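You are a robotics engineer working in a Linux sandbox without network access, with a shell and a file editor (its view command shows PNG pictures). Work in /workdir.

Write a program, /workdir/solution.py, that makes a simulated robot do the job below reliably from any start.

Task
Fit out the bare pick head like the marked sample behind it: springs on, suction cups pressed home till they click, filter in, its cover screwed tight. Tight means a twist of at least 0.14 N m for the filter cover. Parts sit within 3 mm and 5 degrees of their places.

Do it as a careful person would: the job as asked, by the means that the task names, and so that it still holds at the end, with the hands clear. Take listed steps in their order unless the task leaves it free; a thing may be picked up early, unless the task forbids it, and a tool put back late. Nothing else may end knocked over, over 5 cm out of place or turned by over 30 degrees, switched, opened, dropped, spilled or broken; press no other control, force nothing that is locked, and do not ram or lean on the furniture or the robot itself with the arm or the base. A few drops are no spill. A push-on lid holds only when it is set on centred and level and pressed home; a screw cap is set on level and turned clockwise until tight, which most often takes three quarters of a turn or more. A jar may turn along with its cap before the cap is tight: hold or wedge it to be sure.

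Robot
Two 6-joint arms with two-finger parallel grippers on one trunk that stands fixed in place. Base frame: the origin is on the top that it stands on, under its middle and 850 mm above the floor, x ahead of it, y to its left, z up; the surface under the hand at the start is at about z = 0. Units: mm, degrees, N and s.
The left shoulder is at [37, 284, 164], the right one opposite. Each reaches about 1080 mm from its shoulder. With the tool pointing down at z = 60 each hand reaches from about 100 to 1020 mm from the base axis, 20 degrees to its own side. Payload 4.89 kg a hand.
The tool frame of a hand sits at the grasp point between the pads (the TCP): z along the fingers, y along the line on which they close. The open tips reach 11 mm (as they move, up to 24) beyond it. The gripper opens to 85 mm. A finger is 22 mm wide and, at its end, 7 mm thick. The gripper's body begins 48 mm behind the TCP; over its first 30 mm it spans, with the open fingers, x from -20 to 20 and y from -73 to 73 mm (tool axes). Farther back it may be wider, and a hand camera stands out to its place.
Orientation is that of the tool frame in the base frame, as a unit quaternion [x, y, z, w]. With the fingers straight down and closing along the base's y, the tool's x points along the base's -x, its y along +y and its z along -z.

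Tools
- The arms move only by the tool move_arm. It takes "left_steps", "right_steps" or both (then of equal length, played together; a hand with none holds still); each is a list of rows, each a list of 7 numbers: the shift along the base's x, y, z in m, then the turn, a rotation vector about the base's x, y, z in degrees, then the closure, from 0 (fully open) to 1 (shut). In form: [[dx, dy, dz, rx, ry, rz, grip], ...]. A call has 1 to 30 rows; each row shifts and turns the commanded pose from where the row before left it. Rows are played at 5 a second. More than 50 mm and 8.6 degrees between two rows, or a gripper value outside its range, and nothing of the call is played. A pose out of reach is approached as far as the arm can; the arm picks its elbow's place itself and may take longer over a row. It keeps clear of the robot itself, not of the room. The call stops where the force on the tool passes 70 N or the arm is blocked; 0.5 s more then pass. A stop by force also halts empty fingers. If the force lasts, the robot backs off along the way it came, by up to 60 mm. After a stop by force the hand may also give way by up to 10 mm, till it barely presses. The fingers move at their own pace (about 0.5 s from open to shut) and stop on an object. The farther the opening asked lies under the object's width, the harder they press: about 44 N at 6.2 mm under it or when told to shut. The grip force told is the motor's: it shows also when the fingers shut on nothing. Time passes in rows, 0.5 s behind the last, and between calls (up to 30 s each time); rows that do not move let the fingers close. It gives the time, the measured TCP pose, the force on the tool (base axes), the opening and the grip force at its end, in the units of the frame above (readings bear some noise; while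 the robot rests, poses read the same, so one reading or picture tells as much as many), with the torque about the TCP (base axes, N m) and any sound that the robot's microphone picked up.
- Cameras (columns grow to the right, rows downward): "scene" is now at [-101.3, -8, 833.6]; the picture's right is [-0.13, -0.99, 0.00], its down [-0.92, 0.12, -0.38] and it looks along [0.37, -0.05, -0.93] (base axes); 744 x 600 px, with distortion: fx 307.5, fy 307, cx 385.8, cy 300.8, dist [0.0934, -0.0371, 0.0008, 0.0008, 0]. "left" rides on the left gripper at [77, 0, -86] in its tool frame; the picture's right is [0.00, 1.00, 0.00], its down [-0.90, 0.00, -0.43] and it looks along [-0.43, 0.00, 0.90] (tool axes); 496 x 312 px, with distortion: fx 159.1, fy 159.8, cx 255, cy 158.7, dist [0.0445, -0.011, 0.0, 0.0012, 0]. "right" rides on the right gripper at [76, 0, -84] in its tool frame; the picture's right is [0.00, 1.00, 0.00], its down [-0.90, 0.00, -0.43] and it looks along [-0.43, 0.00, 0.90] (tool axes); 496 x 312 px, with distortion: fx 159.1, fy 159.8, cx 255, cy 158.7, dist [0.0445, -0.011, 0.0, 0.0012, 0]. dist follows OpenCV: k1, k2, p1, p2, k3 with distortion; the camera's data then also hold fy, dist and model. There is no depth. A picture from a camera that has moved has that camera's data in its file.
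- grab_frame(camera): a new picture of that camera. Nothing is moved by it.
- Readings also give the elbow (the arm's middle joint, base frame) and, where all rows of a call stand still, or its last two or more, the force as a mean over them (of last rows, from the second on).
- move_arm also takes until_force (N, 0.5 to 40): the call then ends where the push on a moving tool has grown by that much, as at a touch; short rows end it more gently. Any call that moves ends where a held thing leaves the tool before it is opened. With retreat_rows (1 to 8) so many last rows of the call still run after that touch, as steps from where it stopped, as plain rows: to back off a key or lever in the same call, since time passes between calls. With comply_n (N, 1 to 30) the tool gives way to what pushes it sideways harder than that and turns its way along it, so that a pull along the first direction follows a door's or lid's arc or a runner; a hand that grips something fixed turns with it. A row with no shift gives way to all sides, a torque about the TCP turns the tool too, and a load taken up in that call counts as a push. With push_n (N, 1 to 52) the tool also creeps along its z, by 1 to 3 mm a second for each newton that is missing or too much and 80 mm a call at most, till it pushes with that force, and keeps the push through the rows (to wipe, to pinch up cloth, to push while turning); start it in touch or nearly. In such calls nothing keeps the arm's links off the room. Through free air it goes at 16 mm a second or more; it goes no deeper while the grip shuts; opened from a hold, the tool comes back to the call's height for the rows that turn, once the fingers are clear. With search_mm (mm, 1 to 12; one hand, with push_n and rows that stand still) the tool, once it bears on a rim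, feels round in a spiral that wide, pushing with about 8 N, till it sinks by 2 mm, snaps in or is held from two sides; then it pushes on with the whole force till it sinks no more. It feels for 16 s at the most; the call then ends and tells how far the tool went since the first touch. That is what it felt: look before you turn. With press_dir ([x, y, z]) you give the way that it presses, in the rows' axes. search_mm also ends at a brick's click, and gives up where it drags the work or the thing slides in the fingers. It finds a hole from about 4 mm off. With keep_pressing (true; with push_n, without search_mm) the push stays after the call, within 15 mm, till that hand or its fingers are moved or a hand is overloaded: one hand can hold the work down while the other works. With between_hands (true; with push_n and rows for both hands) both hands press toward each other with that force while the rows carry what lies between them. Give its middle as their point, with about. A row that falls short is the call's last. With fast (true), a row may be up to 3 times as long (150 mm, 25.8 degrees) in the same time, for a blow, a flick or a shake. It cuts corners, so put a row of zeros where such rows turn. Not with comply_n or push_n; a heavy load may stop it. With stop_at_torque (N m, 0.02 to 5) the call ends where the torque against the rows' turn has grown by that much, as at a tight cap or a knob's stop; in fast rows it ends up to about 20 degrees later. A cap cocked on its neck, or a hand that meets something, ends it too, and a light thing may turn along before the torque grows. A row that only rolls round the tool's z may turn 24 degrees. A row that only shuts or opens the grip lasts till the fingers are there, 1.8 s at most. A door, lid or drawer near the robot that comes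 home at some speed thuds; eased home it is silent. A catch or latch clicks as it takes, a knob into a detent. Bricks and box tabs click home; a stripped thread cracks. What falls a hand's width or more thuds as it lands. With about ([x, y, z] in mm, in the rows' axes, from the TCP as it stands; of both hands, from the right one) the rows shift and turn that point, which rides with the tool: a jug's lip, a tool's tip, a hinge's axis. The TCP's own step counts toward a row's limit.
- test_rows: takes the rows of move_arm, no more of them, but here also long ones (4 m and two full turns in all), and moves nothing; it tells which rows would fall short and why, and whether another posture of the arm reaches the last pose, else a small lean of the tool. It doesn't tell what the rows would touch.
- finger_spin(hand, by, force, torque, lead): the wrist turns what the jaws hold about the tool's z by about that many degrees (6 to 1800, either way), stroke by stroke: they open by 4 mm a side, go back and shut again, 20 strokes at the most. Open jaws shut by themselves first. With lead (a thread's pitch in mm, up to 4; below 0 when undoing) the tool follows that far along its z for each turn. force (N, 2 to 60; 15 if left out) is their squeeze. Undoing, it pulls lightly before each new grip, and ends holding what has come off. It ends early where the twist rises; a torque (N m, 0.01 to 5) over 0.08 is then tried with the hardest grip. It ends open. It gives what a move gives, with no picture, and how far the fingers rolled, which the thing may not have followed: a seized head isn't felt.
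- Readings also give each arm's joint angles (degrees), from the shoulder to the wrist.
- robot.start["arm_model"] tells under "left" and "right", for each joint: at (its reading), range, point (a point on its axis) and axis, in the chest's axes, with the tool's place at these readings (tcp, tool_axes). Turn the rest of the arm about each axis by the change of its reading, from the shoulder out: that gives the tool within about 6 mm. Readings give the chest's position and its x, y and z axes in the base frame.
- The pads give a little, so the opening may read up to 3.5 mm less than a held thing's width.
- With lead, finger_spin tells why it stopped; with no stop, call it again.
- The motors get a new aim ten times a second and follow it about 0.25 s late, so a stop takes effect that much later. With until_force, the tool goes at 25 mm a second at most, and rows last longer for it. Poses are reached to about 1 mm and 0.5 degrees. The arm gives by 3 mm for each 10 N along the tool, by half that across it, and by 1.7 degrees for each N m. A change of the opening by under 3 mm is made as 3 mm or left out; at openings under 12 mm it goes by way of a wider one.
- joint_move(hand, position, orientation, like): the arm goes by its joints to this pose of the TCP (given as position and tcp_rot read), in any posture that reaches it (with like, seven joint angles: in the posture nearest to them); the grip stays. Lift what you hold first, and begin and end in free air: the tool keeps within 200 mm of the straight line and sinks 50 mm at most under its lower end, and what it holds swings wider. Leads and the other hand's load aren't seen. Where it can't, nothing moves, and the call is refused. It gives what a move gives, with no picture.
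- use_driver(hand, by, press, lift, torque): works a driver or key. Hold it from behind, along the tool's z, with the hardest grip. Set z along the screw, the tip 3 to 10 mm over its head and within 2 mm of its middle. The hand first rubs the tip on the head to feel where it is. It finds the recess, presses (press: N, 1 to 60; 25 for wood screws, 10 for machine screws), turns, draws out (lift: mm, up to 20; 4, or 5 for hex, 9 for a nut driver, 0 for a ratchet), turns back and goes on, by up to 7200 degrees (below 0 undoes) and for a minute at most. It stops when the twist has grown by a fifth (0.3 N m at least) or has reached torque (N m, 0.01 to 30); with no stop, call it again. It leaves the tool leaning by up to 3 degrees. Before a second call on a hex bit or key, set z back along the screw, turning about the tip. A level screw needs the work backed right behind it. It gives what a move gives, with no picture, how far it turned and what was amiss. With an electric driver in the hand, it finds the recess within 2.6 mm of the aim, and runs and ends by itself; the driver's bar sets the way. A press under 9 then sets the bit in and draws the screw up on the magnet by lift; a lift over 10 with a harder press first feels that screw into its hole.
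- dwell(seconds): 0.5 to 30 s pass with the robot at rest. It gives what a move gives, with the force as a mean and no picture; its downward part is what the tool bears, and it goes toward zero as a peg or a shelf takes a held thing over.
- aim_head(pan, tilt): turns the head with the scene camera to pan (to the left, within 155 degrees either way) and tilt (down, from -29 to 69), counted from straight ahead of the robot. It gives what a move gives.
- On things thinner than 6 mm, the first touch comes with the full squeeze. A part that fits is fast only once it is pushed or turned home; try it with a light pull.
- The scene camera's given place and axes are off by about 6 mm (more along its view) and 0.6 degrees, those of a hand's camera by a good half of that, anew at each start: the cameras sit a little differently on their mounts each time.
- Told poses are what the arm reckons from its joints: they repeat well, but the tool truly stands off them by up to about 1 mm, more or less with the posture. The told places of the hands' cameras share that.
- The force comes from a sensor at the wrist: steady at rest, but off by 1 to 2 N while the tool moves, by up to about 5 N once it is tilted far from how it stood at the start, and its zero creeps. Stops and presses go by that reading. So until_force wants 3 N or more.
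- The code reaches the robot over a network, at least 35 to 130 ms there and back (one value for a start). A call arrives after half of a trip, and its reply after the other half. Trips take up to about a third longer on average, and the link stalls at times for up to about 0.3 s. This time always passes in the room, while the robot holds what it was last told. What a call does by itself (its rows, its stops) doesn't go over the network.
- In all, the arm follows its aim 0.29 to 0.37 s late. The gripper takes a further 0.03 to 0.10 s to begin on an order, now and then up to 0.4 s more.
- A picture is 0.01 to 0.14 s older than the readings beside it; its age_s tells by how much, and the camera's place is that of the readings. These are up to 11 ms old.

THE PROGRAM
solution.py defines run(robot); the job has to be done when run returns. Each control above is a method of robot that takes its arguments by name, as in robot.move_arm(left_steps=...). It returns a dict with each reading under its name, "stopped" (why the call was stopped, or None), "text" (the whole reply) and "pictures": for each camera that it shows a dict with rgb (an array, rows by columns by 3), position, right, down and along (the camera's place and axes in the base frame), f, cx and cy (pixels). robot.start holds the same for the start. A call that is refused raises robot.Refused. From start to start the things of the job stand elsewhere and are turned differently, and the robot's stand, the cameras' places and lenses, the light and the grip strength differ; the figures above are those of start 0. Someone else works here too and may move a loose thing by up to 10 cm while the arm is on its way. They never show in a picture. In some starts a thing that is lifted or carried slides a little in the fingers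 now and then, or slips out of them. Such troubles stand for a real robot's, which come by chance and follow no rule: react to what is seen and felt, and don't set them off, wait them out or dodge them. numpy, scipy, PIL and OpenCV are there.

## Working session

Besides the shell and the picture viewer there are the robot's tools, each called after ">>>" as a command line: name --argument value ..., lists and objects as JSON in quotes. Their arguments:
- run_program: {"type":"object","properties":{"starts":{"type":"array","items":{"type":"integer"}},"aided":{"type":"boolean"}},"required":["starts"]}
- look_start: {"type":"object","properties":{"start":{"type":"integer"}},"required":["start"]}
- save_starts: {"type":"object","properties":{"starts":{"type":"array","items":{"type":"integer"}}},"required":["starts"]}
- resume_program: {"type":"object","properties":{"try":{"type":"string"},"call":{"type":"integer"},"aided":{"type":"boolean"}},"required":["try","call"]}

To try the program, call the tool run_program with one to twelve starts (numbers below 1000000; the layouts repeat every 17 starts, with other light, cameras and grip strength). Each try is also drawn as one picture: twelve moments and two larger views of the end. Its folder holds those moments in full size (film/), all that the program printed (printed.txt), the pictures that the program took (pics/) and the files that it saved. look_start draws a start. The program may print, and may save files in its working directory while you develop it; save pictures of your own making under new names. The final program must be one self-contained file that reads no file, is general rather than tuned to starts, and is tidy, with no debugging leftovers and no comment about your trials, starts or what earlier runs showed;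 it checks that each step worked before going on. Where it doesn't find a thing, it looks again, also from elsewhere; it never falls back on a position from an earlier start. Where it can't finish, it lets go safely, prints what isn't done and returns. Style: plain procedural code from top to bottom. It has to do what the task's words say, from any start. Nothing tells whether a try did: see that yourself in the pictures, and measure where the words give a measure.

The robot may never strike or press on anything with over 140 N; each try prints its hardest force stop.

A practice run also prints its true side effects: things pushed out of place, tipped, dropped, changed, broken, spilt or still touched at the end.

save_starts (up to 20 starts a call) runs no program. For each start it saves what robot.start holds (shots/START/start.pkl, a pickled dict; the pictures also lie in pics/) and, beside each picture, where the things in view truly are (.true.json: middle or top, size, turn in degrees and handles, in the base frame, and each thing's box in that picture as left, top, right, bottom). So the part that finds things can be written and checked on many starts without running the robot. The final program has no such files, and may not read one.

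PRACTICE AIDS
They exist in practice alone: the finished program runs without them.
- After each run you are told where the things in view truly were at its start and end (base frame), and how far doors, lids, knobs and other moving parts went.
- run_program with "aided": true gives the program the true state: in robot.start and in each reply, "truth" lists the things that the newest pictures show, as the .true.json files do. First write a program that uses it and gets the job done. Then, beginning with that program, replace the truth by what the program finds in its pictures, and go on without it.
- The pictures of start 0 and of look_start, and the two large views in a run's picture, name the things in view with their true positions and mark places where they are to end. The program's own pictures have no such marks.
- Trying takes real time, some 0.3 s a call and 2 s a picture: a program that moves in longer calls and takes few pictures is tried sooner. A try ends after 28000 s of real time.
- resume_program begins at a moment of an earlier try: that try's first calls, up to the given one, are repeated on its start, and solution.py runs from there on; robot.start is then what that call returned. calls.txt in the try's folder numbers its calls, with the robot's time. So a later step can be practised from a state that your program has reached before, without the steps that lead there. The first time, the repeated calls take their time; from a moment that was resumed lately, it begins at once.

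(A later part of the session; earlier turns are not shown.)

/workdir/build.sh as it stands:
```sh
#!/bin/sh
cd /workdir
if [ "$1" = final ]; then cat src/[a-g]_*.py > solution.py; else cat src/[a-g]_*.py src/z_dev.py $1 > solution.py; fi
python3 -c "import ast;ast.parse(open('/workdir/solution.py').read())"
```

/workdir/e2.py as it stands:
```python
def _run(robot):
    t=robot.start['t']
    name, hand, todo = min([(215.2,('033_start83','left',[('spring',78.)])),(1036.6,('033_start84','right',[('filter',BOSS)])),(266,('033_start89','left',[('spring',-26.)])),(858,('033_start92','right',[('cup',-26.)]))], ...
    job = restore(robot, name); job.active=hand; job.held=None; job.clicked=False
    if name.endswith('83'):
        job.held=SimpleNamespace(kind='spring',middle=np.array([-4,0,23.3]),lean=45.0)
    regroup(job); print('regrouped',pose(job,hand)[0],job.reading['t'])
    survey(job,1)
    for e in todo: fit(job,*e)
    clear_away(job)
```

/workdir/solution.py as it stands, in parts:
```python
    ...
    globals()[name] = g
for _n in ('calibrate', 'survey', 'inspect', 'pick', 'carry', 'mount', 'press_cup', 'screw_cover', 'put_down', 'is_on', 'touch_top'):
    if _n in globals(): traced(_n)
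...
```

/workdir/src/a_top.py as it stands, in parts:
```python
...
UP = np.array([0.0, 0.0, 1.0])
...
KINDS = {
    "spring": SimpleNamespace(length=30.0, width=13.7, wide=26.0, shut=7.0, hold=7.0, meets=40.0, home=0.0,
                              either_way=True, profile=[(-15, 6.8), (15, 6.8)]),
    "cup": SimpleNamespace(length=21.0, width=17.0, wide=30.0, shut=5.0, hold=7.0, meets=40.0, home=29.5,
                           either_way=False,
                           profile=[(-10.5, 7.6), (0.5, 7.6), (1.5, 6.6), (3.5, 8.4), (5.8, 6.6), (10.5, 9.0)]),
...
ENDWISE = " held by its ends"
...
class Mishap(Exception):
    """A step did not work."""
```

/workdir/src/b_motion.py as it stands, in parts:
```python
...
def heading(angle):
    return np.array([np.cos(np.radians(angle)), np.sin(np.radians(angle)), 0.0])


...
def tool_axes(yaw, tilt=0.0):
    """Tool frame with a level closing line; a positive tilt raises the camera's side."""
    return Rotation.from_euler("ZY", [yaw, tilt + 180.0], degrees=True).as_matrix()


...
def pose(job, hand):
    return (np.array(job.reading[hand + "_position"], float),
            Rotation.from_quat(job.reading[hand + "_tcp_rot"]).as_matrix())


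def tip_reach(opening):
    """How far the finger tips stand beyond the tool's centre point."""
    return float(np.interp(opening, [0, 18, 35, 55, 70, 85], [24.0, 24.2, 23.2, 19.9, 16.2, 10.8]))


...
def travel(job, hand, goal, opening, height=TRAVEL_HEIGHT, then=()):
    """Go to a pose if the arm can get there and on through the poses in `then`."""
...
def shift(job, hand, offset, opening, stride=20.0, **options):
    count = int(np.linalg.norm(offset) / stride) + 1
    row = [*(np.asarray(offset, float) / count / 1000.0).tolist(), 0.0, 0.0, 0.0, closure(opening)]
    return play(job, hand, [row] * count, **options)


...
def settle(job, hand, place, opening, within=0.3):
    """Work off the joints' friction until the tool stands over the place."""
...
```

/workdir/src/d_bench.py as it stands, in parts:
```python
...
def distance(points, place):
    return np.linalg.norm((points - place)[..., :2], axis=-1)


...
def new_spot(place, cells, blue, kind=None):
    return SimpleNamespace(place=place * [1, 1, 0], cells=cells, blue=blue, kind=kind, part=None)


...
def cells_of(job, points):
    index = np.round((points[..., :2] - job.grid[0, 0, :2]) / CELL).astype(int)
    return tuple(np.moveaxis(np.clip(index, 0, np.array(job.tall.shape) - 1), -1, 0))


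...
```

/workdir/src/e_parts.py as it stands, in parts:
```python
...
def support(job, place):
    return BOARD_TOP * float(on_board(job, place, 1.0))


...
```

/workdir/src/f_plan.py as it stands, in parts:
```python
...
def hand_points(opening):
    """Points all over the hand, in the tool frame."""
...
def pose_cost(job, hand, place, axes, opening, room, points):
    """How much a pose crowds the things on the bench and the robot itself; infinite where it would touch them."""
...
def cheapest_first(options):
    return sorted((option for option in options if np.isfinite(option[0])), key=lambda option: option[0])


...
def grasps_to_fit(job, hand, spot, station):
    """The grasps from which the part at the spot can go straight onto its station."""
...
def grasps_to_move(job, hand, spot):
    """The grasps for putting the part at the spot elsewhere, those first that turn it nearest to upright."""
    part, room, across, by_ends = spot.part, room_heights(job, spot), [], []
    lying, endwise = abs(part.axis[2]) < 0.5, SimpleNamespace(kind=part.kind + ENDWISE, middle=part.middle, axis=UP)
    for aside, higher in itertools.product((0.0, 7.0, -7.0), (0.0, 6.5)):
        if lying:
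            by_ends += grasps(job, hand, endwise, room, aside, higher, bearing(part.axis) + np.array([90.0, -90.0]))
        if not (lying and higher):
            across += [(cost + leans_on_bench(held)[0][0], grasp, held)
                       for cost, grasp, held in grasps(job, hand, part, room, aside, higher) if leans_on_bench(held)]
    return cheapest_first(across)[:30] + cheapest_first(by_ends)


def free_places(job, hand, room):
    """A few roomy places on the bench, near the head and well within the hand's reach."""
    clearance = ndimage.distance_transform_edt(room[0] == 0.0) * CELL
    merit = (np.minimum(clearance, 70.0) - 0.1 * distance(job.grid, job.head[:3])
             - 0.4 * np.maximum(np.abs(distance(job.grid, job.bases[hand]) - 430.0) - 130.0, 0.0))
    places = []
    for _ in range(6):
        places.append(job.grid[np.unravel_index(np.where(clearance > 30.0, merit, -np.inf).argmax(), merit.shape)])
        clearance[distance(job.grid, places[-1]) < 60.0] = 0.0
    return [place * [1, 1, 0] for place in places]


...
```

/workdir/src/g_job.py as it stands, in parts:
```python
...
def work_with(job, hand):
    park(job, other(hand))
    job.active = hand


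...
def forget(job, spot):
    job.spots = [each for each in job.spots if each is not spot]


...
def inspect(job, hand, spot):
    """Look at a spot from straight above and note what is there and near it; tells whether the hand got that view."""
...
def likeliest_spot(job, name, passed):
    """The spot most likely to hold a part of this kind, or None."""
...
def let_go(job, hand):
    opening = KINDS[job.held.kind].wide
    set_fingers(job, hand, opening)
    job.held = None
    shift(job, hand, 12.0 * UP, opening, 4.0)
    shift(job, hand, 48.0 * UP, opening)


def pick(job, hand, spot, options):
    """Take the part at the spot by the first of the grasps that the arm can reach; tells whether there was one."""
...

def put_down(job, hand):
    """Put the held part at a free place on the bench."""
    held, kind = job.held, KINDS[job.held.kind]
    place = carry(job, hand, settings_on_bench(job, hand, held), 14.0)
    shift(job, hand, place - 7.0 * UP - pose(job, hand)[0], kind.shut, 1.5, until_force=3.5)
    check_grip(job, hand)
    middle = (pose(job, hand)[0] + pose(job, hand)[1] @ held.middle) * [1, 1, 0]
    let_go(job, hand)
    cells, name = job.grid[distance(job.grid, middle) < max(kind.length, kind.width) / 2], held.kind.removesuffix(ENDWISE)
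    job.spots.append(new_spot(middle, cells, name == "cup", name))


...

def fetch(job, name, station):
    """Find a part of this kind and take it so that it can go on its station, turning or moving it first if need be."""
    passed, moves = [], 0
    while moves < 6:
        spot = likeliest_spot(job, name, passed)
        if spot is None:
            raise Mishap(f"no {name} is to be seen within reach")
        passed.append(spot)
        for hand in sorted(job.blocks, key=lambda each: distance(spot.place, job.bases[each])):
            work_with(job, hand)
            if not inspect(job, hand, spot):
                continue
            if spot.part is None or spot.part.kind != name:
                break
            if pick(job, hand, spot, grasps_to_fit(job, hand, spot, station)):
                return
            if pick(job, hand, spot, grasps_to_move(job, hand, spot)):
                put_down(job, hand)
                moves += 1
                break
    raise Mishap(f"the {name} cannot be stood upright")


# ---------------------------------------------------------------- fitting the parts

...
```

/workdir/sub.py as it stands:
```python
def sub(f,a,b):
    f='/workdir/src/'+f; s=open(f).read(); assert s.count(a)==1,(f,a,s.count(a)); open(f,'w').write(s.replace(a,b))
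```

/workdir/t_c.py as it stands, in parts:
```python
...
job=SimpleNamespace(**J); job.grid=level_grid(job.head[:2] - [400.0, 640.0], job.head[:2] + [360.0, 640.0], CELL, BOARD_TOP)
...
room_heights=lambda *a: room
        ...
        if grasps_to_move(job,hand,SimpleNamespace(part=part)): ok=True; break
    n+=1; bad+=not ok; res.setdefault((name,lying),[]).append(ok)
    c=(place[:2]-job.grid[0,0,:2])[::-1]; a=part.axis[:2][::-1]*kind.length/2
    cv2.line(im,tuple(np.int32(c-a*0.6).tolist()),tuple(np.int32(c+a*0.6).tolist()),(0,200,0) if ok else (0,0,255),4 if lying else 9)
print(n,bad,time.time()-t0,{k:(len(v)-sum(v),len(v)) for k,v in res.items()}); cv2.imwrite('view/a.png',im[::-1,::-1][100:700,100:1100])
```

```bash
cd /workdir && for r in runs/04[3-5]_*; do echo == $r; cat $r/printed.txt; cut -c1-200 $r/notes.txt; done
```

```text
== runs/043_start83
regrouped [128.1 -18.3  86. ] 234.5
  #4-6 t227 carry left 14.0 -> [128.5 -17.9  26.2] yaw 60 tilt 45
 #4-10 t234 put_down left -> None 
 #10-54 t275 survey 1 -> None board ([213.7 256.3   8. ] 106.0) spots [(163, -200, 392), (276, -282, 420), (333, -336, 412), (113, 80, 348), (123, -25, 212), (177, -100, 976), (214, 256, 160), (247, 1
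  #56-59 t290 inspect left -> True <spring [248.3 196.9  23. ] [0. 0. 1.]> at [248.3 196.9]
  #59-68 t305 pick left <spring <spring [248.3 196.9  23. ] [0. 0. 1.]>> -> True <spring [ 0.3  0.  23.7] 0.0> w 13.9 F 26 yaw -15 tilt -0
  #68-70 t308 carry left 50.0 -> [275.5  78.   66.7] yaw -60 tilt 0
     # 71 true in hand spr [ 0.6  0.4 23.9] tilt 0 model [ 0.3  0.  23.7]
 #68-83 t328 mount left 78.0 -> None stops [70, 67]
 #83-86 t329 is_on left spring 78.0 -> True dev 
== runs/044_start84
regrouped [225.    0.2 149.4] 1039.2
no filter is to be seen within reach; trying again
no filter is to be seen within reach; trying again
 #2-46 t1080 survey 1 -> None board ([193.6 236.4   8. ] 90.0) spots [(286, -242, 928), (193, 191, 0), (193, 236, 0), (193, 281, 0)]
  #48-51 t1096 inspect right -> True <cover [ 288.1 -242.9   19. ] [0. 0. 1.]> at [ 288.1 -242.9]
  #53-56 t1106 inspect left -> True None at [193.6 191.4]
  #56-60 t1109 inspect left -> True None at [193.6 236.4]
  #60-63 t1112 inspect left -> True None at [193.6 281.4]
  # 63 fetch RAISED Mishap('no filter is to be seen within reach')
 #65-68 t1118 is_on left filter -78.0 -> False dev 
 #68-112 t1157 survey 1 -> None board ([193.6 236.4   8. ] 90.0) spots [(286, -242, 940), (193, 191, 0), (193, 236, 0), (193, 281, 0)]
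  #112-115 t1167 inspect right -> True <cover [ 288.1 -242.6   19. ] [0. 0. 1.]> at [ 288.1 -242.6]
  #117-120 t1178 inspect left -> True None at [193.6 191.4]
  #120-124 t1182 inspect left -> True None at [193.6 236.4]
  #124-127 t1184 inspect left -> True None at [193.6 281.4]
  # 127 fetch RAISED Mishap('no filter is to be seen within reach')
 #129-132 t1190 is_on left filter -78.0 -> False dev 
 #132-203 t1250 survey 2 -> None board ([195.6 236.4   8. ] 90.0) spots [(33, 256, 556), (287, -242, 896), (195, 191, 0), (195, 236, 0), (195, 281, 0)]
  #205-208 t1269 inspect left -> True <filter [ 34.1 253.2  13. ] [0. 0. 1.]> at [ 34.1 253.2]
  #208-216 t1282 pick left <filter <filter [ 34.1 253.2  13. ] [0. 0. 1.]>> -> True <filter [-1.3  0.  20.9] -22.0> w 17.3 F 28 yaw -90 tilt 22
  #216-218 t1286 carry left 25.0 -> [228.8 -83.3  67.9] yaw -60 tilt 22
     # 219 true in hand fil [-2.3 -0.1 19.9] tilt 1 model [-1.3  0.  20.9]
 #216-230 t1300 mount left -78.0 -> None stops [68]
 #230-233 t1302 is_on left filter -78.0 -> True dev 
== runs/045_start89
regrouped [274.5  -0.8 149.2] 267.6
no spring is to be seen within reach; trying again
no spring is to be seen within reach; trying again
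no spring is to be seen within reach; trying again
no spring is to be seen within reach; trying again
no spring is to be seen within reach; trying again
no spring is to be seen within reach; trying again
no spring is to be seen within reach; trying again
no spring is to be seen within reach; trying again
CRASH Traceback (most recent call last):
  File "solution.py", line 1360, in run
    try: _run(spy)
         ~~~~^^^^^
  File "solution.py", line 1387, in _run
    for e in todo: fit(job,*e)
                   ~~~^^^^^^^^
  File "solution.py", line 1261, in fit
    raise Mishap(f"the {name} could not be fitted")
<run_path>.Mishap: the spring could not be fitted

 #2-46 t309 survey 1 -> None board ([219.3 218.2   8. ] 66.0) spots [(186, -106, 376), (199, -248, 372), (235, -236, 412), (270, -190, 1008), (313, 188, 328), (350, 215, 168), (200, 177, 0), (219, 218
  #48-51 t325 inspect left -> True None at [201. 177.]
  #51-54 t327 inspect left -> True None at [219.3 218.2]
  #54-57 t330 inspect left -> True None at [237.6 259.3]
  #57-63 t335 inspect left -> True <spring [356.  211.6   6.8] [-0.8  0.6  0. ]> at [356.  211.6]
  #63-63 t335 pick left <spring <spring [356.  211.6   6.8] [-0.8  0.6  0. ]>> -> False 
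  #63-63 t335 pick left <spring <spring [356.  211.6   6.8] [-0.8  0.6  0. ]>> -> False 
  #65-69 t351 inspect right -> True <spring [355.7 209.6   6.8] [-0.8  0.6  0. ]> at [355.7 209.6]
  #69-69 t351 pick right <spring <spring [355.7 209.6   6.8] [-0.8  0.6  0. ]>> -> False 
  #69-69 t351 pick right <spring <spring [355.7 209.6   6.8] [-0.8  0.6  0. ]>> -> False 
  #72-75 t366 inspect left -> True <filter [314.3 188.8  13. ] [0. 0. 1.]> at [314.3 188.8]
  #77-80 t377 inspect right -> True <cover [ 270.7 -191.3   19. ] [0. 0. 1.]> at [ 270.7 -191.3]
  #80-83 t380 inspect right -> True <cup [ 198.7 -248.5   10.5] [0. 0. 1.]> at [ 198.7 -248.5]
  #83-86 t383 inspect right -> True <cup [ 186.7 -107.6   10.5] [0. 0. 1.]> at [ 186.7 -107.6]
  #86-89 t386 inspect right -> True <cup [ 235.7 -236.2   10.5] [0. 0. 1.]> at [ 235.7 -236.2]
  # 89 fetch RAISED Mishap('no spring is to be seen within reach')
 #91-94 t392 is_on right spring -26.0 -> False dev 
 #94-138 t432 survey 1 -> None board ([219.3 218.2   8. ] 66.0) spots [(186, -106, 400), (199, -248, 376), (234, -236, 416), (269, -190, 1016), (313, 188, 332), (349, 214, 176), (200, 177, 0), (219, 2
  #138-141 t442 inspect left -> True None at [201. 177.]
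  #141-144 t445 inspect left -> True None at [219.3 218.2]
  #144-147 t447 inspect left -> True None at [237.6 259.3]
  #147-153 t454 inspect left -> True <spring [354.6 212.1   6.8] [-0.8  0.5  0. ]> at [354.6 212.1]
  #153-153 t454 pick left <spring <spring [354.6 212.1   6.8] [-0.8  0.5  0. ]>> -> False 
  #153-153 t454 pick left <spring <spring [354.6 212.1   6.8] [-0.8  0.5  0. ]>> -> False 
  #155-159 t471 inspect right -> True <spring [356.2 209.7   6.8] [-0.8  0.5  0. ]> at [356.2 209.7]
  #159-159 t471 pick right <spring <spring [356.2 209.7   6.8] [-0.8  0.5  0. ]>> -> False 
  #159-159 t471 pick right <spring <spring [356.2 209.7   6.8] [-0.8  0.5  0. ]>> -> False 
  #162-165 t486 inspect left -> True <filter [314.2 188.8  13. ] [0. 0. 1.]> at [314.2 188.8]
  #167-170 t497 inspect right -> True <cover [ 271.2 -191.2   19. ] [0. 0. 1.]> at [ 271.2 -191.2]
  #170-173 t500 inspect right -> True <cup [ 199.  -248.6   10.5] [0. 0. 1.]> at [ 199.  -248.6]
  #173-176 t502 inspect right -> True <cup [ 186.5 -107.3   10.5] [0. 0. 1.]> at [ 186.5 -107.3]
  #176-179 t506 inspect right -> True <cup [ 235.8 -236.3   10.5] [0. 0. 1.]> at [ 235.8 -236.3]
  # 179 fetch RAISED Mishap('no spring is to be seen within reach')
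 #181-184 t512 is_on right spring -26.0 -> False dev 
 #184-255 t574 survey 2 -> None board ([221.3 218.2   8. ] 66.0) spots [(185, -106, 424), (197, -248, 416), (235, -236, 396), (269, -190, 936), (313, 188, 300), (350, 214, 196), (202, 177, 0), (221, 2
  #255-258 t586 inspect left -> True None at [203. 177.]
  #258-261 t590 inspect left -> True None at [221.3 218.2]
  #261-264 t592 inspect left -> True None at [239.6 259.3]
  #264-267 t594 inspect left -> True None at [215.1 165.4]
  #267-273 t602 inspect left -> True <spring [355.4 211.5   6.8] [-0.8  0.5  0. ]> at [355.4 211.5]
  #273-273 t602 pick left <spring <spring [355.4 211.5   6.8] [-0.8  0.5  0. ]>> -> False 
  #273-273 t602 pick left <spring <spring [355.4 211.5   6.8] [-0.8  0.5  0. ]>> -> False 
  #275-279 t617 inspect right -> True <spring [355.6 209.6   6.8] [-0.8  0.6  0. ]> at [355.6 209.6]
  #279-279 t617 pick right <spring <spring [355.6 209.6   6.8] [-0.8  0.6  0. ]>> -> False 
  #279-279 t617 pick right <spring <spring [355.6 209.6   6.8] [-0.8  0.6  0. ]>> -> False 
  #282-285 t633 inspect left -> True <filter [314.3 188.6  13. ] [0. 0. 1.]> at [314.3 188.6]
  #287-290 t643 inspect right -> True <cover [ 270.6 -191.    19. ] [0. 0. 1.]> at [ 270.6 -191. ]
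  #290-293 t645 inspect right -> True <cup [ 235.3 -236.3   10.5] [0. 0. 1.]> at [ 235.3 -236.3]
  #293-296 t648 inspect right -> True <cup [ 198.8 -248.4   10.5] [0. 0. 1.]> at [ 198.8 -248.4]
  #296-299 t651 inspect right -> True <cup [ 186.3 -107.4   10.5] [0. 0. 1.]> at [ 186.3 -107.4]
  # 299 fetch RAISED Mishap('no spring is to be seen within reach')
 #301-304 t658 is_on right spring -26.0 -> False dev 
 #304-375 t719 survey 3 -> None board ([219.3 218.2   8. ] 66.0) spots [(185, -107, 404), (198, -248, 416), (235, -236, 396), (270, -190, 936), (313, 188, 280), (349, 215, 192), (200, 177, 0), (219, 2
  #375-378 t731 inspect left -> True None at [201. 177.]
  #378-381 t734 inspect left -> True None at [219.3 218.2]
  #381-384 t737 inspect left -> True None at [237.6 259.3]
  #384-390 t744 inspect left -> True <spring [355.  212.1   6.8] [-0.8  0.5  0. ]> at [355.  212.1]
  #390-390 t744 pick left <spring <spring [355.  212.1   6.8] [-0.8  0.5  0. ]>> -> False 
  #390-390 t744 pick left <spring <spring [355.  212.1   6.8] [-0.8  0.5  0. ]>> -> False 
  #392-396 t759 inspect right -> True <spring [355.9 209.9   6.8] [-0.8  0.6  0. ]> at [355.9 209.9]
  #396-396 t759 pick right <spring <spring [355.9 209.9   6.8] [-0.8  0.6  0. ]>> -> False 
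  #396-396 t759 pick right <spring <spring [355.9 209.9   6.8] [-0.8  0.6  0. ]>> -> False 
  #399-402 t774 inspect left -> True <filter [314.2 188.8  13. ] [0. 0. 1.]> at [314.2 188.8]
  #404-407 t785 inspect right -> True <cover [ 270.8 -191.    19. ] [0. 0. 1.]> at [ 270.8 -191. ]
  #407-410 t787 inspect right -> True <cup [ 235.7 -236.4   10.5] [0. 0. 1.]> at [ 235.7 -236.4]
  #410-413 t790 inspect right -> True <cup [ 186.7 -107.4   10.5] [0. 0. 1.]> at [ 186.7 -107.4]
  #413-416 t793 inspect right -> True <cup [ 198.7 -248.3   10.5] [0. 0. 1.]> at [ 198.7 -248.3]
  # 416 fetch RAISED Mishap('no spring is to be seen within reach')
 #418-421 t800 is_on right spring -26.0 -> False dev 
 #421-493 t869 survey 4 -> None board ([219.3 218.2   8. ] 66.0) spots [(185, -107, 392), (198, -248, 396), (235, -236, 412), (100, -524, 648), (269, -190, 940), (313, 188, 312), (349, 215, 192), (200
  #493-496 t882 inspect left -> True None at [201. 177.]
  #496-499 t885 inspect left -> True None at [219.3 218.2]
  #499-502 t887 inspect left -> True None at [197.6 194. ]
  #502-505 t889 inspect left -> True None at [237.6 259.3]
  #505-511 t896 inspect left -> True <spring [355.3 211.4   6.8] [-0.8  0.5  0. ]> at [355.3 211.4]
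  #511-511 t896 pick left <spring <spring [355.3 211.4   6.8] [-0.8  0.5  0. ]>> -> False 
  #511-511 t896 pick left <spring <spring [355.3 211.4   6.8] [-0.8  0.5  0. ]>> -> False 
  #513-517 t912 inspect right -> True <spring [355.5 210.    6.8] [-0.8  0.6  0. ]> at [355.5 210. ]
  #517-517 t912 pick right <spring <spring [355.5 210.    6.8] [-0.8  0.6  0. ]>> -> False 
  #517-517 t912 pick right <spring <spring [355.5 210.    6.8] [-0.8  0.6  0. ]>> -> False 
  #520-523 t928 inspect left -> True <filter [314.6 188.7  13. ] [0. 0. 1.]> at [314.6 188.7]
  #525-537 t933 inspect right -> False None at [ 100.8 -524.7]
  #537-537 t933 inspect left -> False None at [ 100.8 -524.7]
  #537-540 t939 inspect right -> True <cover [ 270.7 -190.9   19. ] [0. 0. 1.]> at [ 270.7 -190.9]
  #540-543 t942 inspect right -> True <cup [ 186.7 -107.5   10.5] [0. 0. 1.]> at [ 186.7 -107.5]
  #543-546 t945 inspect right -> True <cup [ 198.8 -248.6   10.5] [0. 0. 1.]> at [ 198.8 -248.6]
  #546-549 t947 inspect right -> True <cup [ 235.9 -236.2   10.5] [0. 0. 1.]> at [ 235.9 -236.2]
  # 549 fetch RAISED Mishap('no spring is to be seen within reach')
 #551-554 t954 is_on right spring -26.0 -> False dev 
 #554-628 t1016 survey 5 -> None board ([221.3 218.2   8. ] 66.0) spots [(185, -107, 412), (198, -248, 428), (235, -236, 380), (270, -190, 920), (313, 188, 296), (350, 214, 200), (202, 177, 0), (221, 
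  #628-631 t1028 inspect left -> True None at [203. 177.]
  #631-634 t1031 inspect left -> True None at [221.3 218.2]
  #634-637 t1033 inspect left -> True None at [239.6 259.3]
  #637-643 t1040 inspect left -> True <spring [355.7 211.4   6.8] [-0.8  0.5  0. ]> at [355.7 211.4]
  #643-643 t1040 pick left <spring <spring [355.7 211.4   6.8] [-0.8  0.5  0. ]>> -> False 
  #643-643 t1040 pick left <spring <spring [355.7 211.4   6.8] [-0.8  0.5  0. ]>> -> False 
  #645-649 t1055 inspect right -> True <spring [355.7 209.7   6.8] [-0.8  0.5  0. ]> at [355.7 209.7]
  #649-649 t1055 pick right <spring <spring [355.7 209.7   6.8] [-0.8  0.5  0. ]>> -> False 
  #649-649 t1055 pick right <spring <spring [355.7 209.7   6.8] [-0.8  0.5  0. ]>> -> False 
  #652-655 t1071 inspect left -> True <filter [314.4 189.   13. ] [0. 0. 1.]> at [314.4 189. ]
  #657-660 t1081 inspect right -> True <cover [ 270.6 -190.9   19. ] [0. 0. 1.]> at [ 270.6 -190.9]
  #660-663 t1084 inspect right -> True <cup [ 235.5 -236.3   10.5] [0. 0. 1.]> at [ 235.5 -236.3]
  #663-666 t1087 inspect right -> True <cup [ 186.7 -107.4   10.5] [0. 0. 1.]> at [ 186.7 -107.4]
  #666-669 t1090 inspect right -> True <cup [ 198.8 -248.4   10.5] [0. 0. 1.]> at [ 198.8 -248.4]
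  # 669 fetch RAISED Mishap('no spring is to be seen within reach')
 #671-674 t1096 is_on right spring -26.0 -> False dev 
 #674-745 t1156 survey 6 -> None board ([221.3 218.2   8. ] 66.0) spots [(185, -106, 396), (198, -247, 404), (235, -236, 388), (270, -190, 940), (314, 188, 308), (350, 215, 168), (202, 177, 0), (221, 
  #745-748 t1167 inspect left -> True None at [203. 177.]
  #748-751 t1169 inspect left -> True None at [221.3 218.2]
  #751-754 t1172 inspect left -> True None at [239.6 259.3]
  #754-760 t1178 inspect left -> True <spring [355.4 211.5   6.8] [-0.8  0.5  0. ]> at [355.4 211.5]
  #760-760 t1178 pick left <spring <spring [355.4 211.5   6.8] [-0.8  0.5  0. ]>> -> False 
  #760-760 t1178 pick left <spring <spring [355.4 211.5   6.8] [-0.8  0.5  0. ]>> -> False 
  #762-766 t1194 inspect right -> True <spring [355.3 210.1   6.8] [-0.8  0.6  0. ]> at [355.3 210.1]
  #766-766 t1194 pick right <spring <spring [355.3 210.1   6.8] [-0.8  0.6  0. ]>> -> False 
  #766-766 t1194 pick right <spring <spring [355.3 210.1   6.8] [-0.8  0.6  0. ]>> -> False 
  #769-772 t1209 inspect left -> True <filter [314.1 188.7  13. ] [0. 0. 1.]> at [314.1 188.7]
  #774-777 t1220 inspect right -> True <cover [ 271. -191.   19.] [0. 0. 1.]> at [ 271. -191.]
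  #777-780 t1222 inspect right -> True <cup [ 235.6 -236.5   10.5] [0. 0. 1.]> at [ 235.6 -236.5]
  #780-783 t1226 inspect right -> True <cup [ 186.6 -107.5   10.5] [0. 0. 1.]> at [ 186.6 -107.5]
  #783-786 t1229 inspect right -> True <cup [ 198.8 -248.2   10.5] [0. 0. 1.]> at [ 198.8 -248.2]
  # 786 fetch RAISED Mishap('no spring is to be seen within reach')
 #788-791 t1236 is_on right spring -26.0 -> False dev 
 #791-865 t1295 survey 7 -> None board ([221.3 218.2   8. ] 66.0) spots [(185, -107, 404), (198, -248, 432), (235, -235, 392), (269, -190, 936), (313, 188, 272), (350, 214, 208), (202, 177, 0), (221, 
  #865-868 t1313 inspect left -> True None at [203. 177.]
  #868-871 t1315 inspect left -> True None at [221.3 218.2]
  #871-874 t1317 inspect left -> True None at [239.6 259.3]
  #874-880 t1325 inspect left -> True <spring [355.3 211.8   6.8] [-0.8  0.6  0. ]> at [355.3 211.8]
  #880-880 t1325 pick left <spring <spring [355.3 211.8   6.8] [-0.8  0.6  0. ]>> -> False 
  #880-880 t1325 pick left <spring <spring [355.3 211.8   6.8] [-0.8  0.6  0. ]>> -> False 
  #882-886 t1340 inspect right -> True <spring [355.4 209.7   6.8] [-0.8  0.5  0. ]> at [355.4 209.7]
  #886-886 t1340 pick right <spring <spring [355.4 209.7   6.8] [-0.8  0.5  0. ]>> -> False 
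  #886-886 t1340 pick right <spring <spring [355.4 209.7   6.8] [-0.8  0.5  0. ]>> -> False 
  #889-892 t1357 inspect left -> True <filter [314.3 188.8  13. ] [0. 0. 1.]> at [314.3 188.8]
  #894-897 t1367 inspect right -> True <cover [ 271.  -191.2   19. ] [0. 0. 1.]> at [ 271.  -191.2]
  #897-900 t1370 inspect right -> True <cup [ 235.7 -236.4   10.5] [0. 0. 1.]> at [ 235.7 -236.4]
  #900-903 t1373 inspect right -> True <cup [ 186.6 -107.5   10.5] [0. 0. 1.]> at [ 186.6 -107.5]
  #903-906 t1376 inspect right -> True <cup [ 198.8 -248.2   10.5] [0. 0. 1.]> at [ 198.8 -248.2]
  # 906 fetch RAISED Mishap('no spring is to be seen within reach')
Traceback (most recent call last):
  File "solution.py", line 1360, in run
    try: _run(spy)
         ~~~~^^^^^
  File "solution.py", line 1387, in _run
    for e in todo: fit(job,*e)
                   ~~~^^^^^^^^
  File "solution.py", line 1261, in fit
    raise Mishap(f"the {name} could not be fitted")
<run_path>.Mishap: the spring could not be fitted
```

```bash
cd /workdir && python - <<'EOF'
from sub import sub
sub('f_plan.py','itertools.product((0.0, 7.0, -7.0), (0.0, 6.5))','itertools.product((0.0, 5.0, -5.0, 9.0, -9.0), (0.0, 6.5))')
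sub('f_plan.py','''def free_places(job, hand, room):''','''def drags(job, hand, spot):
    """The way from the part at the spot towards the open, and poses that set the shut finger tips on its top."""
    part, room, points, options = spot.part, room_heights(job, spot), hand_points(0.0), []
    clearance = ndimage.distance_transform_edt(room[0] == 0.0)
    way = max((20.0 * heading(turn) for turn in range(0, 360, 15)),
              key=lambda each: clearance[cells_of(job, part.middle + each)])
    for along, yaw, tilt in itertools.product((0.0, 0.35, -0.35), range(0, 360, 15), (0, 15, -15, 30, -30)):
        top = (part.middle + along * KINDS[part.kind].length * part.axis) * [1, 1, 0] + 2.0 * part.middle[2] * UP
        axes = tool_axes(yaw, tilt)
        place = top + 0.1 * way - tip_reach(0.0) * axes[:, 2]
        cost = max(pose_cost(job, hand, each, axes, 0.0, room, points) for each in (place, place + way))
        options.append((cost + abs(axes[:, 1] @ way) + 20.0 * abs(along), (place, axes)))
    return way, cheapest_first(options)


def free_places(job, hand, room):''')
sub('g_job.py','''def put_down(job, hand):''','''def expect(job, name, place):
    """Note that a part of this kind has been left at about this place."""
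    cells = job.grid[distance(job.grid, place) < KINDS[name].length / 2]
    job.spots.append(new_spot(place, cells, name == "cup", name))


def put_down(job, hand):''')
sub('g_job.py','''    middle = (pose(job, hand)[0] + pose(job, hand)[1] @ held.middle) * [1, 1, 0]
    let_go(job, hand)
    cells, name = job.grid[distance(job.grid, middle) < max(kind.length, kind.width) / 2], held.kind.removesuffix(ENDWISE)
    job.spots.append(new_spot(middle, cells, name == "cup", name))
''','''    expect(job, held.kind.removesuffix(ENDWISE), pose(job, hand)[0] + pose(job, hand)[1] @ held.middle)
    let_go(job, hand)


def draw_out(job, hand, spot):
    """Draw a part that is too hemmed in to be taken towards the open; tells whether the hand could get at it."""
    work_with(job, hand)
    way, options = drags(job, hand, spot)
    for _, (place, axes) in options[:20]:
        if travel(job, hand, (place + 50.0 * UP, axes), 0.0, then=[(place, axes), (place + way, axes)]):
            settle(job, hand, place + 45.0 * UP, 0.0, 0.6)
            shift(job, hand, -48.0 * UP, 0.0, 2.0, until_force=3.5)
            shift(job, hand, way, 0.0, 1.0, push_n=4.0, press_dir=[0.0, 0.0, -1.0])
            shift(job, hand, 50.0 * UP, 0.0, 5.0)
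            forget(job, spot)
            expect(job, spot.kind, spot.place + 0.6 * way)
            return True
    return False
''')
s=open('src/g_job.py').read()
a=s.index('def fetch('); b=s.index('# ---------------------------------------------------------------- fitting the parts')
s=s[:a]+'''def nearest_hands(job, spot):
    return sorted(job.blocks, key=lambda hand: distance(spot.place, job.bases[hand]))


def fetch(job, name, station):
    """Find a part of this kind and take it so that it can go on its station, turning or moving it first if need be."""
    passed, moves = [], 0
    while moves < 7:
        spot = likeliest_spot(job, name, passed)
        if spot is None:
            hemmed_in = [each for each in job.spots if each.part and each.kind == name and not support(job, each.place)]
            if not any(draw_out(job, hand, each) for each in hemmed_in for hand in nearest_hands(job, each)):
                raise Mishap(f"no {name} is to be seen within reach")
            moves += 1
            continue
        passed.append(spot)
        for hand in nearest_hands(job, spot):
            work_with(job, hand)
            if not inspect(job, hand, spot):
                continue
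            if spot.part is None or spot.part.kind != name:
                break
            if pick(job, hand, spot, grasps_to_fit(job, hand, spot, station)):
                return
            if pick(job, hand, spot, grasps_to_move(job, hand, spot)):
                put_down(job, hand)
                moves += 1
                break
    raise Mishap(f"the {name} cannot be stood upright")


'''+s[b:]
open('src/g_job.py','w').write(s)
sub('z_dev.py',"'put_down', 'is_on'","'put_down', 'draw_out', 'is_on'")
s=open('t_c.py').read()
s=s.replace("    n+=1; bad+=not ok;","    dr=not ok and any(drags(job,h,SimpleNamespace(part=part))[1] for h in job.blocks)\n    n+=1; bad+=not (ok or dr);").replace("(0,200,0) if ok else (0,0,255)","(0,200,0) if ok else (0,220,255) if dr else (0,0,255)")
open('t_c.py','w').write(s)
EOF
python t_c.py 033_start89 200; cat exp_base.py e2.py > exp.py; ./build.sh exp.py
```

```text
200 8 146.11915826797485 {('cup', True): (25, 62), ('spring', True): (15, 51), ('cover', True): (2, 20), ('filter', True): (4, 14), ('spring', False): (1, 23), ('cup', False): (0, 23), ('filter', False): (0, 7)}
```

View /workdir/view/a.png

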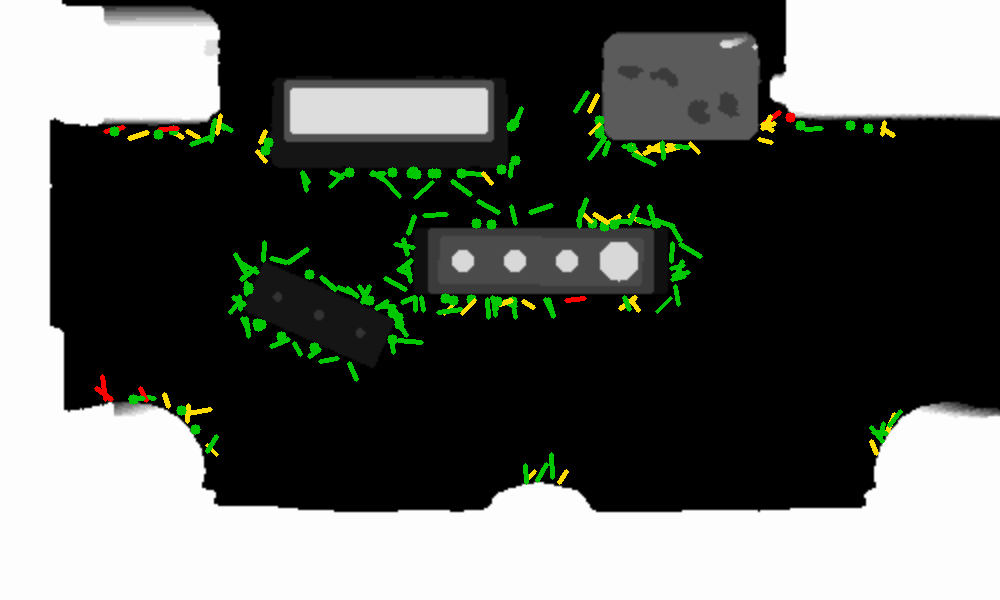

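>>> resume_program --try "033_start89" --call 222 --aided true

```text
start 89: the program ran to its end; ended at 588 s after 196 calls; force stops 0; side effects: none; picture: runs/046_start89/film.png
truly, at the start (base frame, mm): spindle spring middle [239.0, 260.0, 23.0], turned -114.0 degrees; spindle spring middle [217.0, 204.0, 23.0], turned -105.0 degrees; spindle spring middle [203.0, 177.0, 23.0], turned -114.0 degrees; filter cartridge middle [314.0, 189.0, 13.0], turned -94.0 degrees; suction cup middle [186.0, -106.0, 10.0], turned -123.0 degrees; suction cup middle [236.0, -235.0, 10.0], turned -96.0 degrees; suction cup middle [199.0, -247.0, 10.0], turned 103.0 degrees; filter cover middle [271.0, -189.0, 19.0], turned 171.0 degrees; copper contact middle [500.0, 354.0, 5.0], turned 81.0 degrees; copper contact middle [470.0, 354.0, 5.0], turned 97.0 degrees; copper contact middle [500.0, 388.0, 5.0], turned -95.0 degrees; main switch middle [528.0, -295.0, 66.0], turned to 90.0 degrees (shut 0.0, open 90.0); copper contact middle [440.0, 356.0, 5.0], turned 81.0 degrees; copper contact middle [470.0, 389.0, 5.0], turned -81.0 degrees; blue parts tray middle [470.0, 405.0, 14.0], turned -90.0 degrees; start button middle [462.0, -295.0, 62.0], slid to -0.0 (shut 0.0, open 4.0)
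truly, at the end (base frame, mm): spindle spring middle [275.0, -26.0, 43.0], turned -10.0 degrees; spindle spring middle [275.0, 25.0, 43.0], turned -133.0 degrees; spindle spring middle [275.0, 77.0, 43.0], turned -84.0 degrees; filter cartridge middle [314.0, 189.0, 13.0], turned -94.0 degrees; suction cup middle [186.0, -106.0, 10.0], turned -123.0 degrees; suction cup middle [236.0, -235.0, 10.0], turned -96.0 degrees; suction cup middle [199.0, -247.0, 10.0], turned 103.0 degrees; filter cover middle [271.0, -189.0, 19.0], turned 171.0 degrees; emergency stop middle [460.0, -560.0, 78.0], slid to 0.0 (shut 0.0, open 8.0); parts scale tare button middle [394.0, -995.0, 19.0], slid to -0.0 (shut 0.0, open 2.0)
truly, parts that move: main switch turns from 0 (shut) to 90 (open) degrees: 90 at the start, 90 to 90 on the way, 90 at the end; start button slides from 0 (shut) to 4 (open) mm: -0 at the start, -0 to -0 on the way, -0 at the end; emergency stop slides from 0 (shut) to 8 (open) mm: 0 at the start, 0 to 0 on the way, 0 at the end; parts scale tare button slides from 0 (shut) to 2 (open) mm: -0 at the start, -0 to -0 on the way, -0 at the end; stop button slides from 0 (shut) to 4 (open) mm: -0 at the start, -0 to -0 on the way, -0 at the end; speed dial turns from -60 (shut) to 60 (open) degrees: 0 at the start, 0 to 0 on the way, 0 at the end; zero button slides from 0 (shut) to 4 (open) mm: -0 at the start, -0 to -0 on the way, -0 at the end; direction switch turns from -45 (shut) to 45 (open) degrees: 45 at the start, 45 to 45 on the way, 45 at the end
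regrouped [275.   -1.6 149.6] 267.6
```

>>> resume_program --try "033_start92" --call 609 --aided true

```text
start 92: the program ran to its end; ended at 1110 s after 171 calls; force stops 0; side effects: none; picture: runs/047_start92/film.png
truly, at the start (base frame, mm): spindle spring middle [253.0, 354.0, 15.0], turned 110.0 degrees; spindle spring middle [295.0, 236.0, 23.0], turned -74.0 degrees; spindle spring middle [316.0, 151.0, 7.0], turned 16.0 degrees; filter cartridge middle [183.0, 227.0, 13.0], turned 169.0 degrees; suction cup middle [159.0, -126.0, 10.0], turned -59.0 degrees; suction cup middle [259.0, -260.0, 10.0], turned 42.0 degrees; filter cover middle [332.0, -207.0, 19.0], turned -99.0 degrees; main switch middle [528.0, -295.0, 66.0], turned to 90.0 degrees (shut 0.0, open 90.0); start button middle [462.0, -295.0, 62.0], slid to -0.0 (shut 0.0, open 4.0); copper contact middle [500.0, 354.0, 5.0], turned 81.0 degrees; copper contact middle [500.0, 388.0, 5.0], turned -95.0 degrees; tarnished contact middle [465.0, -125.0, 5.0], turned 80.0 degrees; yellow rework tray middle [450.0, -140.0, 14.0], turned -90.0 degrees; copper contact middle [470.0, 354.0, 5.0], turned 97.0 degrees; copper contact middle [470.0, 389.0, 5.0], turned -81.0 degrees; blue parts tray middle [470.0, 405.0, 14.0], turned -90.0 degrees
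truly, at the end (base frame, mm): spindle spring middle [318.0, 29.0, 51.0], turned 6.0 degrees; spindle spring middle [292.0, 74.0, 56.0], turned -57.0 degrees; spindle spring middle [344.0, -16.0, 46.0], turned 74.0 degrees; filter cartridge middle [183.0, 227.0, 13.0], turned 169.0 degrees; suction cup middle [159.0, -126.0, 10.0], turned -58.0 degrees; suction cup middle [276.0, -26.0, 16.0], turned 101.0 degrees; suction cup middle [296.0, 74.0, 81.0], turned -56.0 degrees; filter cover middle [332.0, -207.0, 19.0], turned -99.0 degrees; bare pick head middle [330.0, 6.0, 43.0], turned -60.0 degrees; tarnished contact middle [465.0, -91.0, 5.0], turned -95.0 degrees; tarnished contact middle [430.0, -157.0, 5.0], turned -90.0 degrees; yellow rework tray middle [450.0, -140.0, 14.0], turned -90.0 degrees; tarnished contact middle [465.0, -125.0, 5.0], turned 80.0 degrees; tarnished contact middle [438.0, -189.0, 5.0], turned 86.0 degrees; peg board middle [295.0, 236.0, 9.0], turned -74.0 degrees; copper contact middle [675.0, -69.0, 7.0], turned -91.0 degrees
truly, parts that move: main switch turns from 0 (shut) to 90 (open) degrees: 90 at the start, 90 to 90 on the way, 90 at the end; start button slides from 0 (shut) to 4 (open) mm: -0 at the start, -0 to -0 on the way, -0 at the end; speed dial turns from -60 (shut) to 60 (open) degrees: 0 at the start, 0 to 0 on the way, 0 at the end; direction switch turns from -45 (shut) to 45 (open) degrees: 45 at the start, 45 to 45 on the way, 45 at the end; hood lamp switch turns from 0 (shut) to 90 (open) degrees: 90 at the start, 90 to 90 on the way, 90 at the end; stop button slides from 0 (shut) to 4 (open) mm: -0 at the start, -0 to -0 on the way, -0 at the end; zero button slides from 0 (shut) to 4 (open) mm: -0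 at the start, -0 to -0 on the way, -0 at the end; emergency stop slides from 0 (shut) to 8 (open) mm: 0 at the start, 0 to 0 on the way, 0 at the end
regrouped [275.4  -0.6 149.4] 869.3
the cup does not click; trying again
the cup does not click; trying again
the cup does not click; trying again
the cup does not click; trying again
the cup does not click; trying again
the cup does not click; trying again
the cup does not click; trying again
the cup does not click; trying again
CRASH Traceback (most recent call last):
  File "solution.py", line 1403, in run
    try: _run(spy)
         ~~~~^^^^^
  File "solution.py", line 1430, in _run
    for e in todo: fit(job,*e)
                   ~~~^^^^^^^^
  File "solution.py", line 1304, in fit
    raise Mishap(f"the {name} could not be fitted")
<run_path>.Mishap: the cup could not be fitted
```

```bash
cd /workdir && for r in runs/04[6-7]_*; do echo == $r; cut -c1-180 $r/notes.txt | grep -v "inspect.*\(None\|<cup\|<cover\|<filter\)" | head -30; done
```

```text
== runs/046_start89
 #2-46 t310 survey 1 -> None board ([219.3 218.2   8. ] 66.0) spots [(186, -106, 388), (199, -248, 376), (234, -236, 408), (269, -190, 1016), (313, 188, 336), (350, 214, 192), (200
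  #57-63 t336 inspect left -> True <spring [355.7 211.6   6.8] [-0.8  0.6  0. ]> at [355.7 211.6]
  #63-63 t336 pick left <spring <spring [355.7 211.6   6.8] [-0.8  0.6  0. ]>> -> False 
  #63-63 t336 pick left <spring <spring [355.7 211.6   6.8] [-0.8  0.6  0. ]>> -> False 
  #65-69 t352 inspect right -> True <spring [355.9 210.    6.8] [-0.8  0.6  0. ]> at [355.9 210. ]
  #69-69 t352 pick right <spring <spring [355.9 210.    6.8] [-0.8  0.6  0. ]>> -> False 
  #69-69 t352 pick right <spring <spring [355.9 210.    6.8] [-0.8  0.6  0. ]>> -> False 
  #89-97 t411 draw_out left <spring <spring [355.9 210.    6.8] [-0.8  0.6  0. ]>> -> True 
  #97-100 t415 inspect left -> True <spring [345.9 214.4   6.8] [-0.8  0.5  0. ]> at [345.9 214.4]
  #100-100 t415 pick left <spring <spring [345.9 214.4   6.8] [-0.8  0.5  0. ]>> -> False 
  #100-100 t415 pick left <spring <spring [345.9 214.4   6.8] [-0.8  0.5  0. ]>> -> False 
  #102-106 t432 inspect right -> True <spring [347.1 212.8   6.8] [-0.8  0.5  0. ]> at [347.1 212.8]
  #106-106 t432 pick right <spring <spring [347.1 212.8   6.8] [-0.8  0.5  0. ]>> -> False 
  #106-106 t432 pick right <spring <spring [347.1 212.8   6.8] [-0.8  0.5  0. ]>> -> False 
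  #112-120 t469 draw_out left <spring <spring [347.1 212.8   6.8] [-0.8  0.5  0. ]>> -> True 
  #120-126 t475 inspect left -> True <spring [337.7 225.5   6.8] [-0.8  0.5  0. ]> at [337.7 225.5]
  #126-126 t475 pick left <spring <spring [337.7 225.5   6.8] [-0.8  0.5  0. ]>> -> False 
  #126-134 t491 pick left <spring <spring [337.7 225.5   6.8] [-0.8  0.5  0. ]>> -> True <spring held by its ends [-2.1  0.  23.7] 22.0> w 29.7 F 27 yaw 58 tilt -22
   #134-136 t497 carry left 14.0 -> [167.9   7.5  28.1] yaw -60 tilt -22
  #134-140 t504 put_down left -> None 
  #143-146 t518 inspect right -> True <spring [174.6  -4.4   6.8] [0.9 0.5 0. ]> at [174.6  -4.4]
  #146-155 t534 pick right <spring <spring [174.6  -4.4   6.8] [0.9 0.5 0. ]>> -> True <spring [-0.3 -0.  21.6] -70.0> w 14.0 F 40 yaw 28 tilt -20
  #155-157 t539 carry right 50.0 -> [295.5 -27.8  50.7] yaw -0 tilt 70
     # 158 true in hand spr [-0.2  0.8 21.2] tilt 179 model [-0.3 -0.  21.6]
 #155-191 t578 mount right -26.0 -> None stops [89, 91, 90, 50, 50]
 #191-194 t581 is_on right spring -26.0 -> True dev 
== runs/047_start92
 #2-46 t913 survey 1 -> None board ([295.8 235.7   8. ] 106.0) spots [(159, -125, 364), (258, -259, 392), (183, 227, 364), (319, 42, 736), (331, -206, 884), (308, 192, 0), (295, 23
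  #51-58 t942 pick right <cup <cup [ 259.3 -259.5   10.5] [0. 0. 1.]>> -> True <cup [ 0.3 -0.  19.6] 0.0> w 14.1 F 2 yaw -0 tilt 0
  #58-60 t945 carry right 20.5 -> [275.9 -26.1  87.6] yaw 60 tilt -0
     # 61 true in hand cup [ 0.6 -0.5 18.5] tilt 1 model [ 0.3 -0.  19.6]
 #58-69 t960 mount right -26.0 -> None stops [83, 38, 34]
 #69-72 t962 is_on right cup -26.0 -> True dev 
  #72-76 t970 touch_top right cup -26.0 -> -6.7 
  # 79 press_cup RAISED Mishap('the cup does not click')
 #81-84 t980 is_on right cup -26.0 -> True dev 
  #84-88 t988 touch_top right cup -26.0 -> -6.8 
  # 91 press_cup RAISED Mishap('the cup does not click')
 #93-96 t998 is_on right cup -26.0 -> True dev 
  #96-101 t1007 touch_top right cup -26.0 -> -6.8 
  # 104 press_cup RAISED Mishap('the cup does not click')
 #106-109 t1017 is_on right cup -26.0 -> True dev 
  #109-115 t1026 touch_top right cup -26.0 -> -6.3 
  # 118 press_cup RAISED Mishap('the cup does not click')
 #120-123 t1036 is_on right cup -26.0 -> True dev 
  #123-128 t1045 touch_top right cup -26.0 -> -7.4 
  # 131 press_cup RAISED Mishap('the cup does not click')
 #133-136 t1056 is_on right cup -26.0 -> True dev 
  #136-140 t1064 touch_top right cup -26.0 -> -5.9 
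  # 143 press_cup RAISED Mishap('the cup does not click')
 #145-148 t1074 is_on right cup -26.0 -> True dev 
  #148-154 t1084 touch_top right cup -26.0 -> -7.0 
  # 157 press_cup RAISED Mishap('the cup does not click')
 #159-162 t1094 is_on right cup -26.0 -> True dev 
  #162-168 t1103 touch_top right cup -26.0 -> -7.6 
  # 171 press_cup RAISED Mishap('the cup does not click')
Traceback (most recent call last):
```

```bash
cd /workdir && ./build.sh && cat brief.py
```

```text
# brief.py runprefix [v] : one line per pick/insert
import sys,glob,re
for d in sorted(glob.glob('runs/%s*'%sys.argv[1])):
    print('==',d); line=''
    for l in open(d+'/notes.txt'):
        l=l.rstrip()
        m=re.search(r'#(\d+)-\d+ t\d+ pick (\w)\w+ <(\w+) <\w+ \[(.*?)\] \[(.*?)\]>> -> True <\w+ \[(.*)\] (\S+)> w (\S+) F (\S+) yaw (\S+) tilt (\S+)',l)
        if m:
            if line: print('  ',line)
            line='%s %s %s (%s) up %s tilt %s w %s'%(m[1],m[2],m[3],','.join('%.0f'%float(x) for x in m[4].split()[:2]),m[5].split()[2].rstrip('.'),m[11],m[8]); continue
        m=re.search(r'true in hand \w+ \[(.*)\] tilt (\S+) model \[(.*)\]',l)
        if m:
            a,b=[[float(x) for x in g.split()] for g in (m[1],m[3])]
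            e=[round(x-y,1) for x,y in zip(a,b)]
            if max(map(abs,e))>1.5 or 3<int(m[2])<177: line+=' | ERR %s tilt %s'%(e,m[2])
            continue
        m=re.search(r' mount .*stops (.*)',l)
        if m: line+=' | '+m[1]; continue
        m=re.search(r' is_on .*-> (\w+) dev ?(.*)',l)
        if m: print('  ',line,'| on',m[1],m[2]); line=''; continue
        m=re.search(r' put_down ',l)
        if m and 'RAISED' not in l: print('  ',line,'| put down'); line=''; continue
        if re.search(r'calibrate| carry .*-> \[|inspect .*-> True <|heard: snap|it sank and bears|twist at the wrist rose|pick .*-> False',l): continue
        if line: print('  ',line); line=''
        if 'survey' in l and len(sys.argv)<3: print('   survey',l.split()[0]); continue
        print('  ',l.strip()[:260])
```

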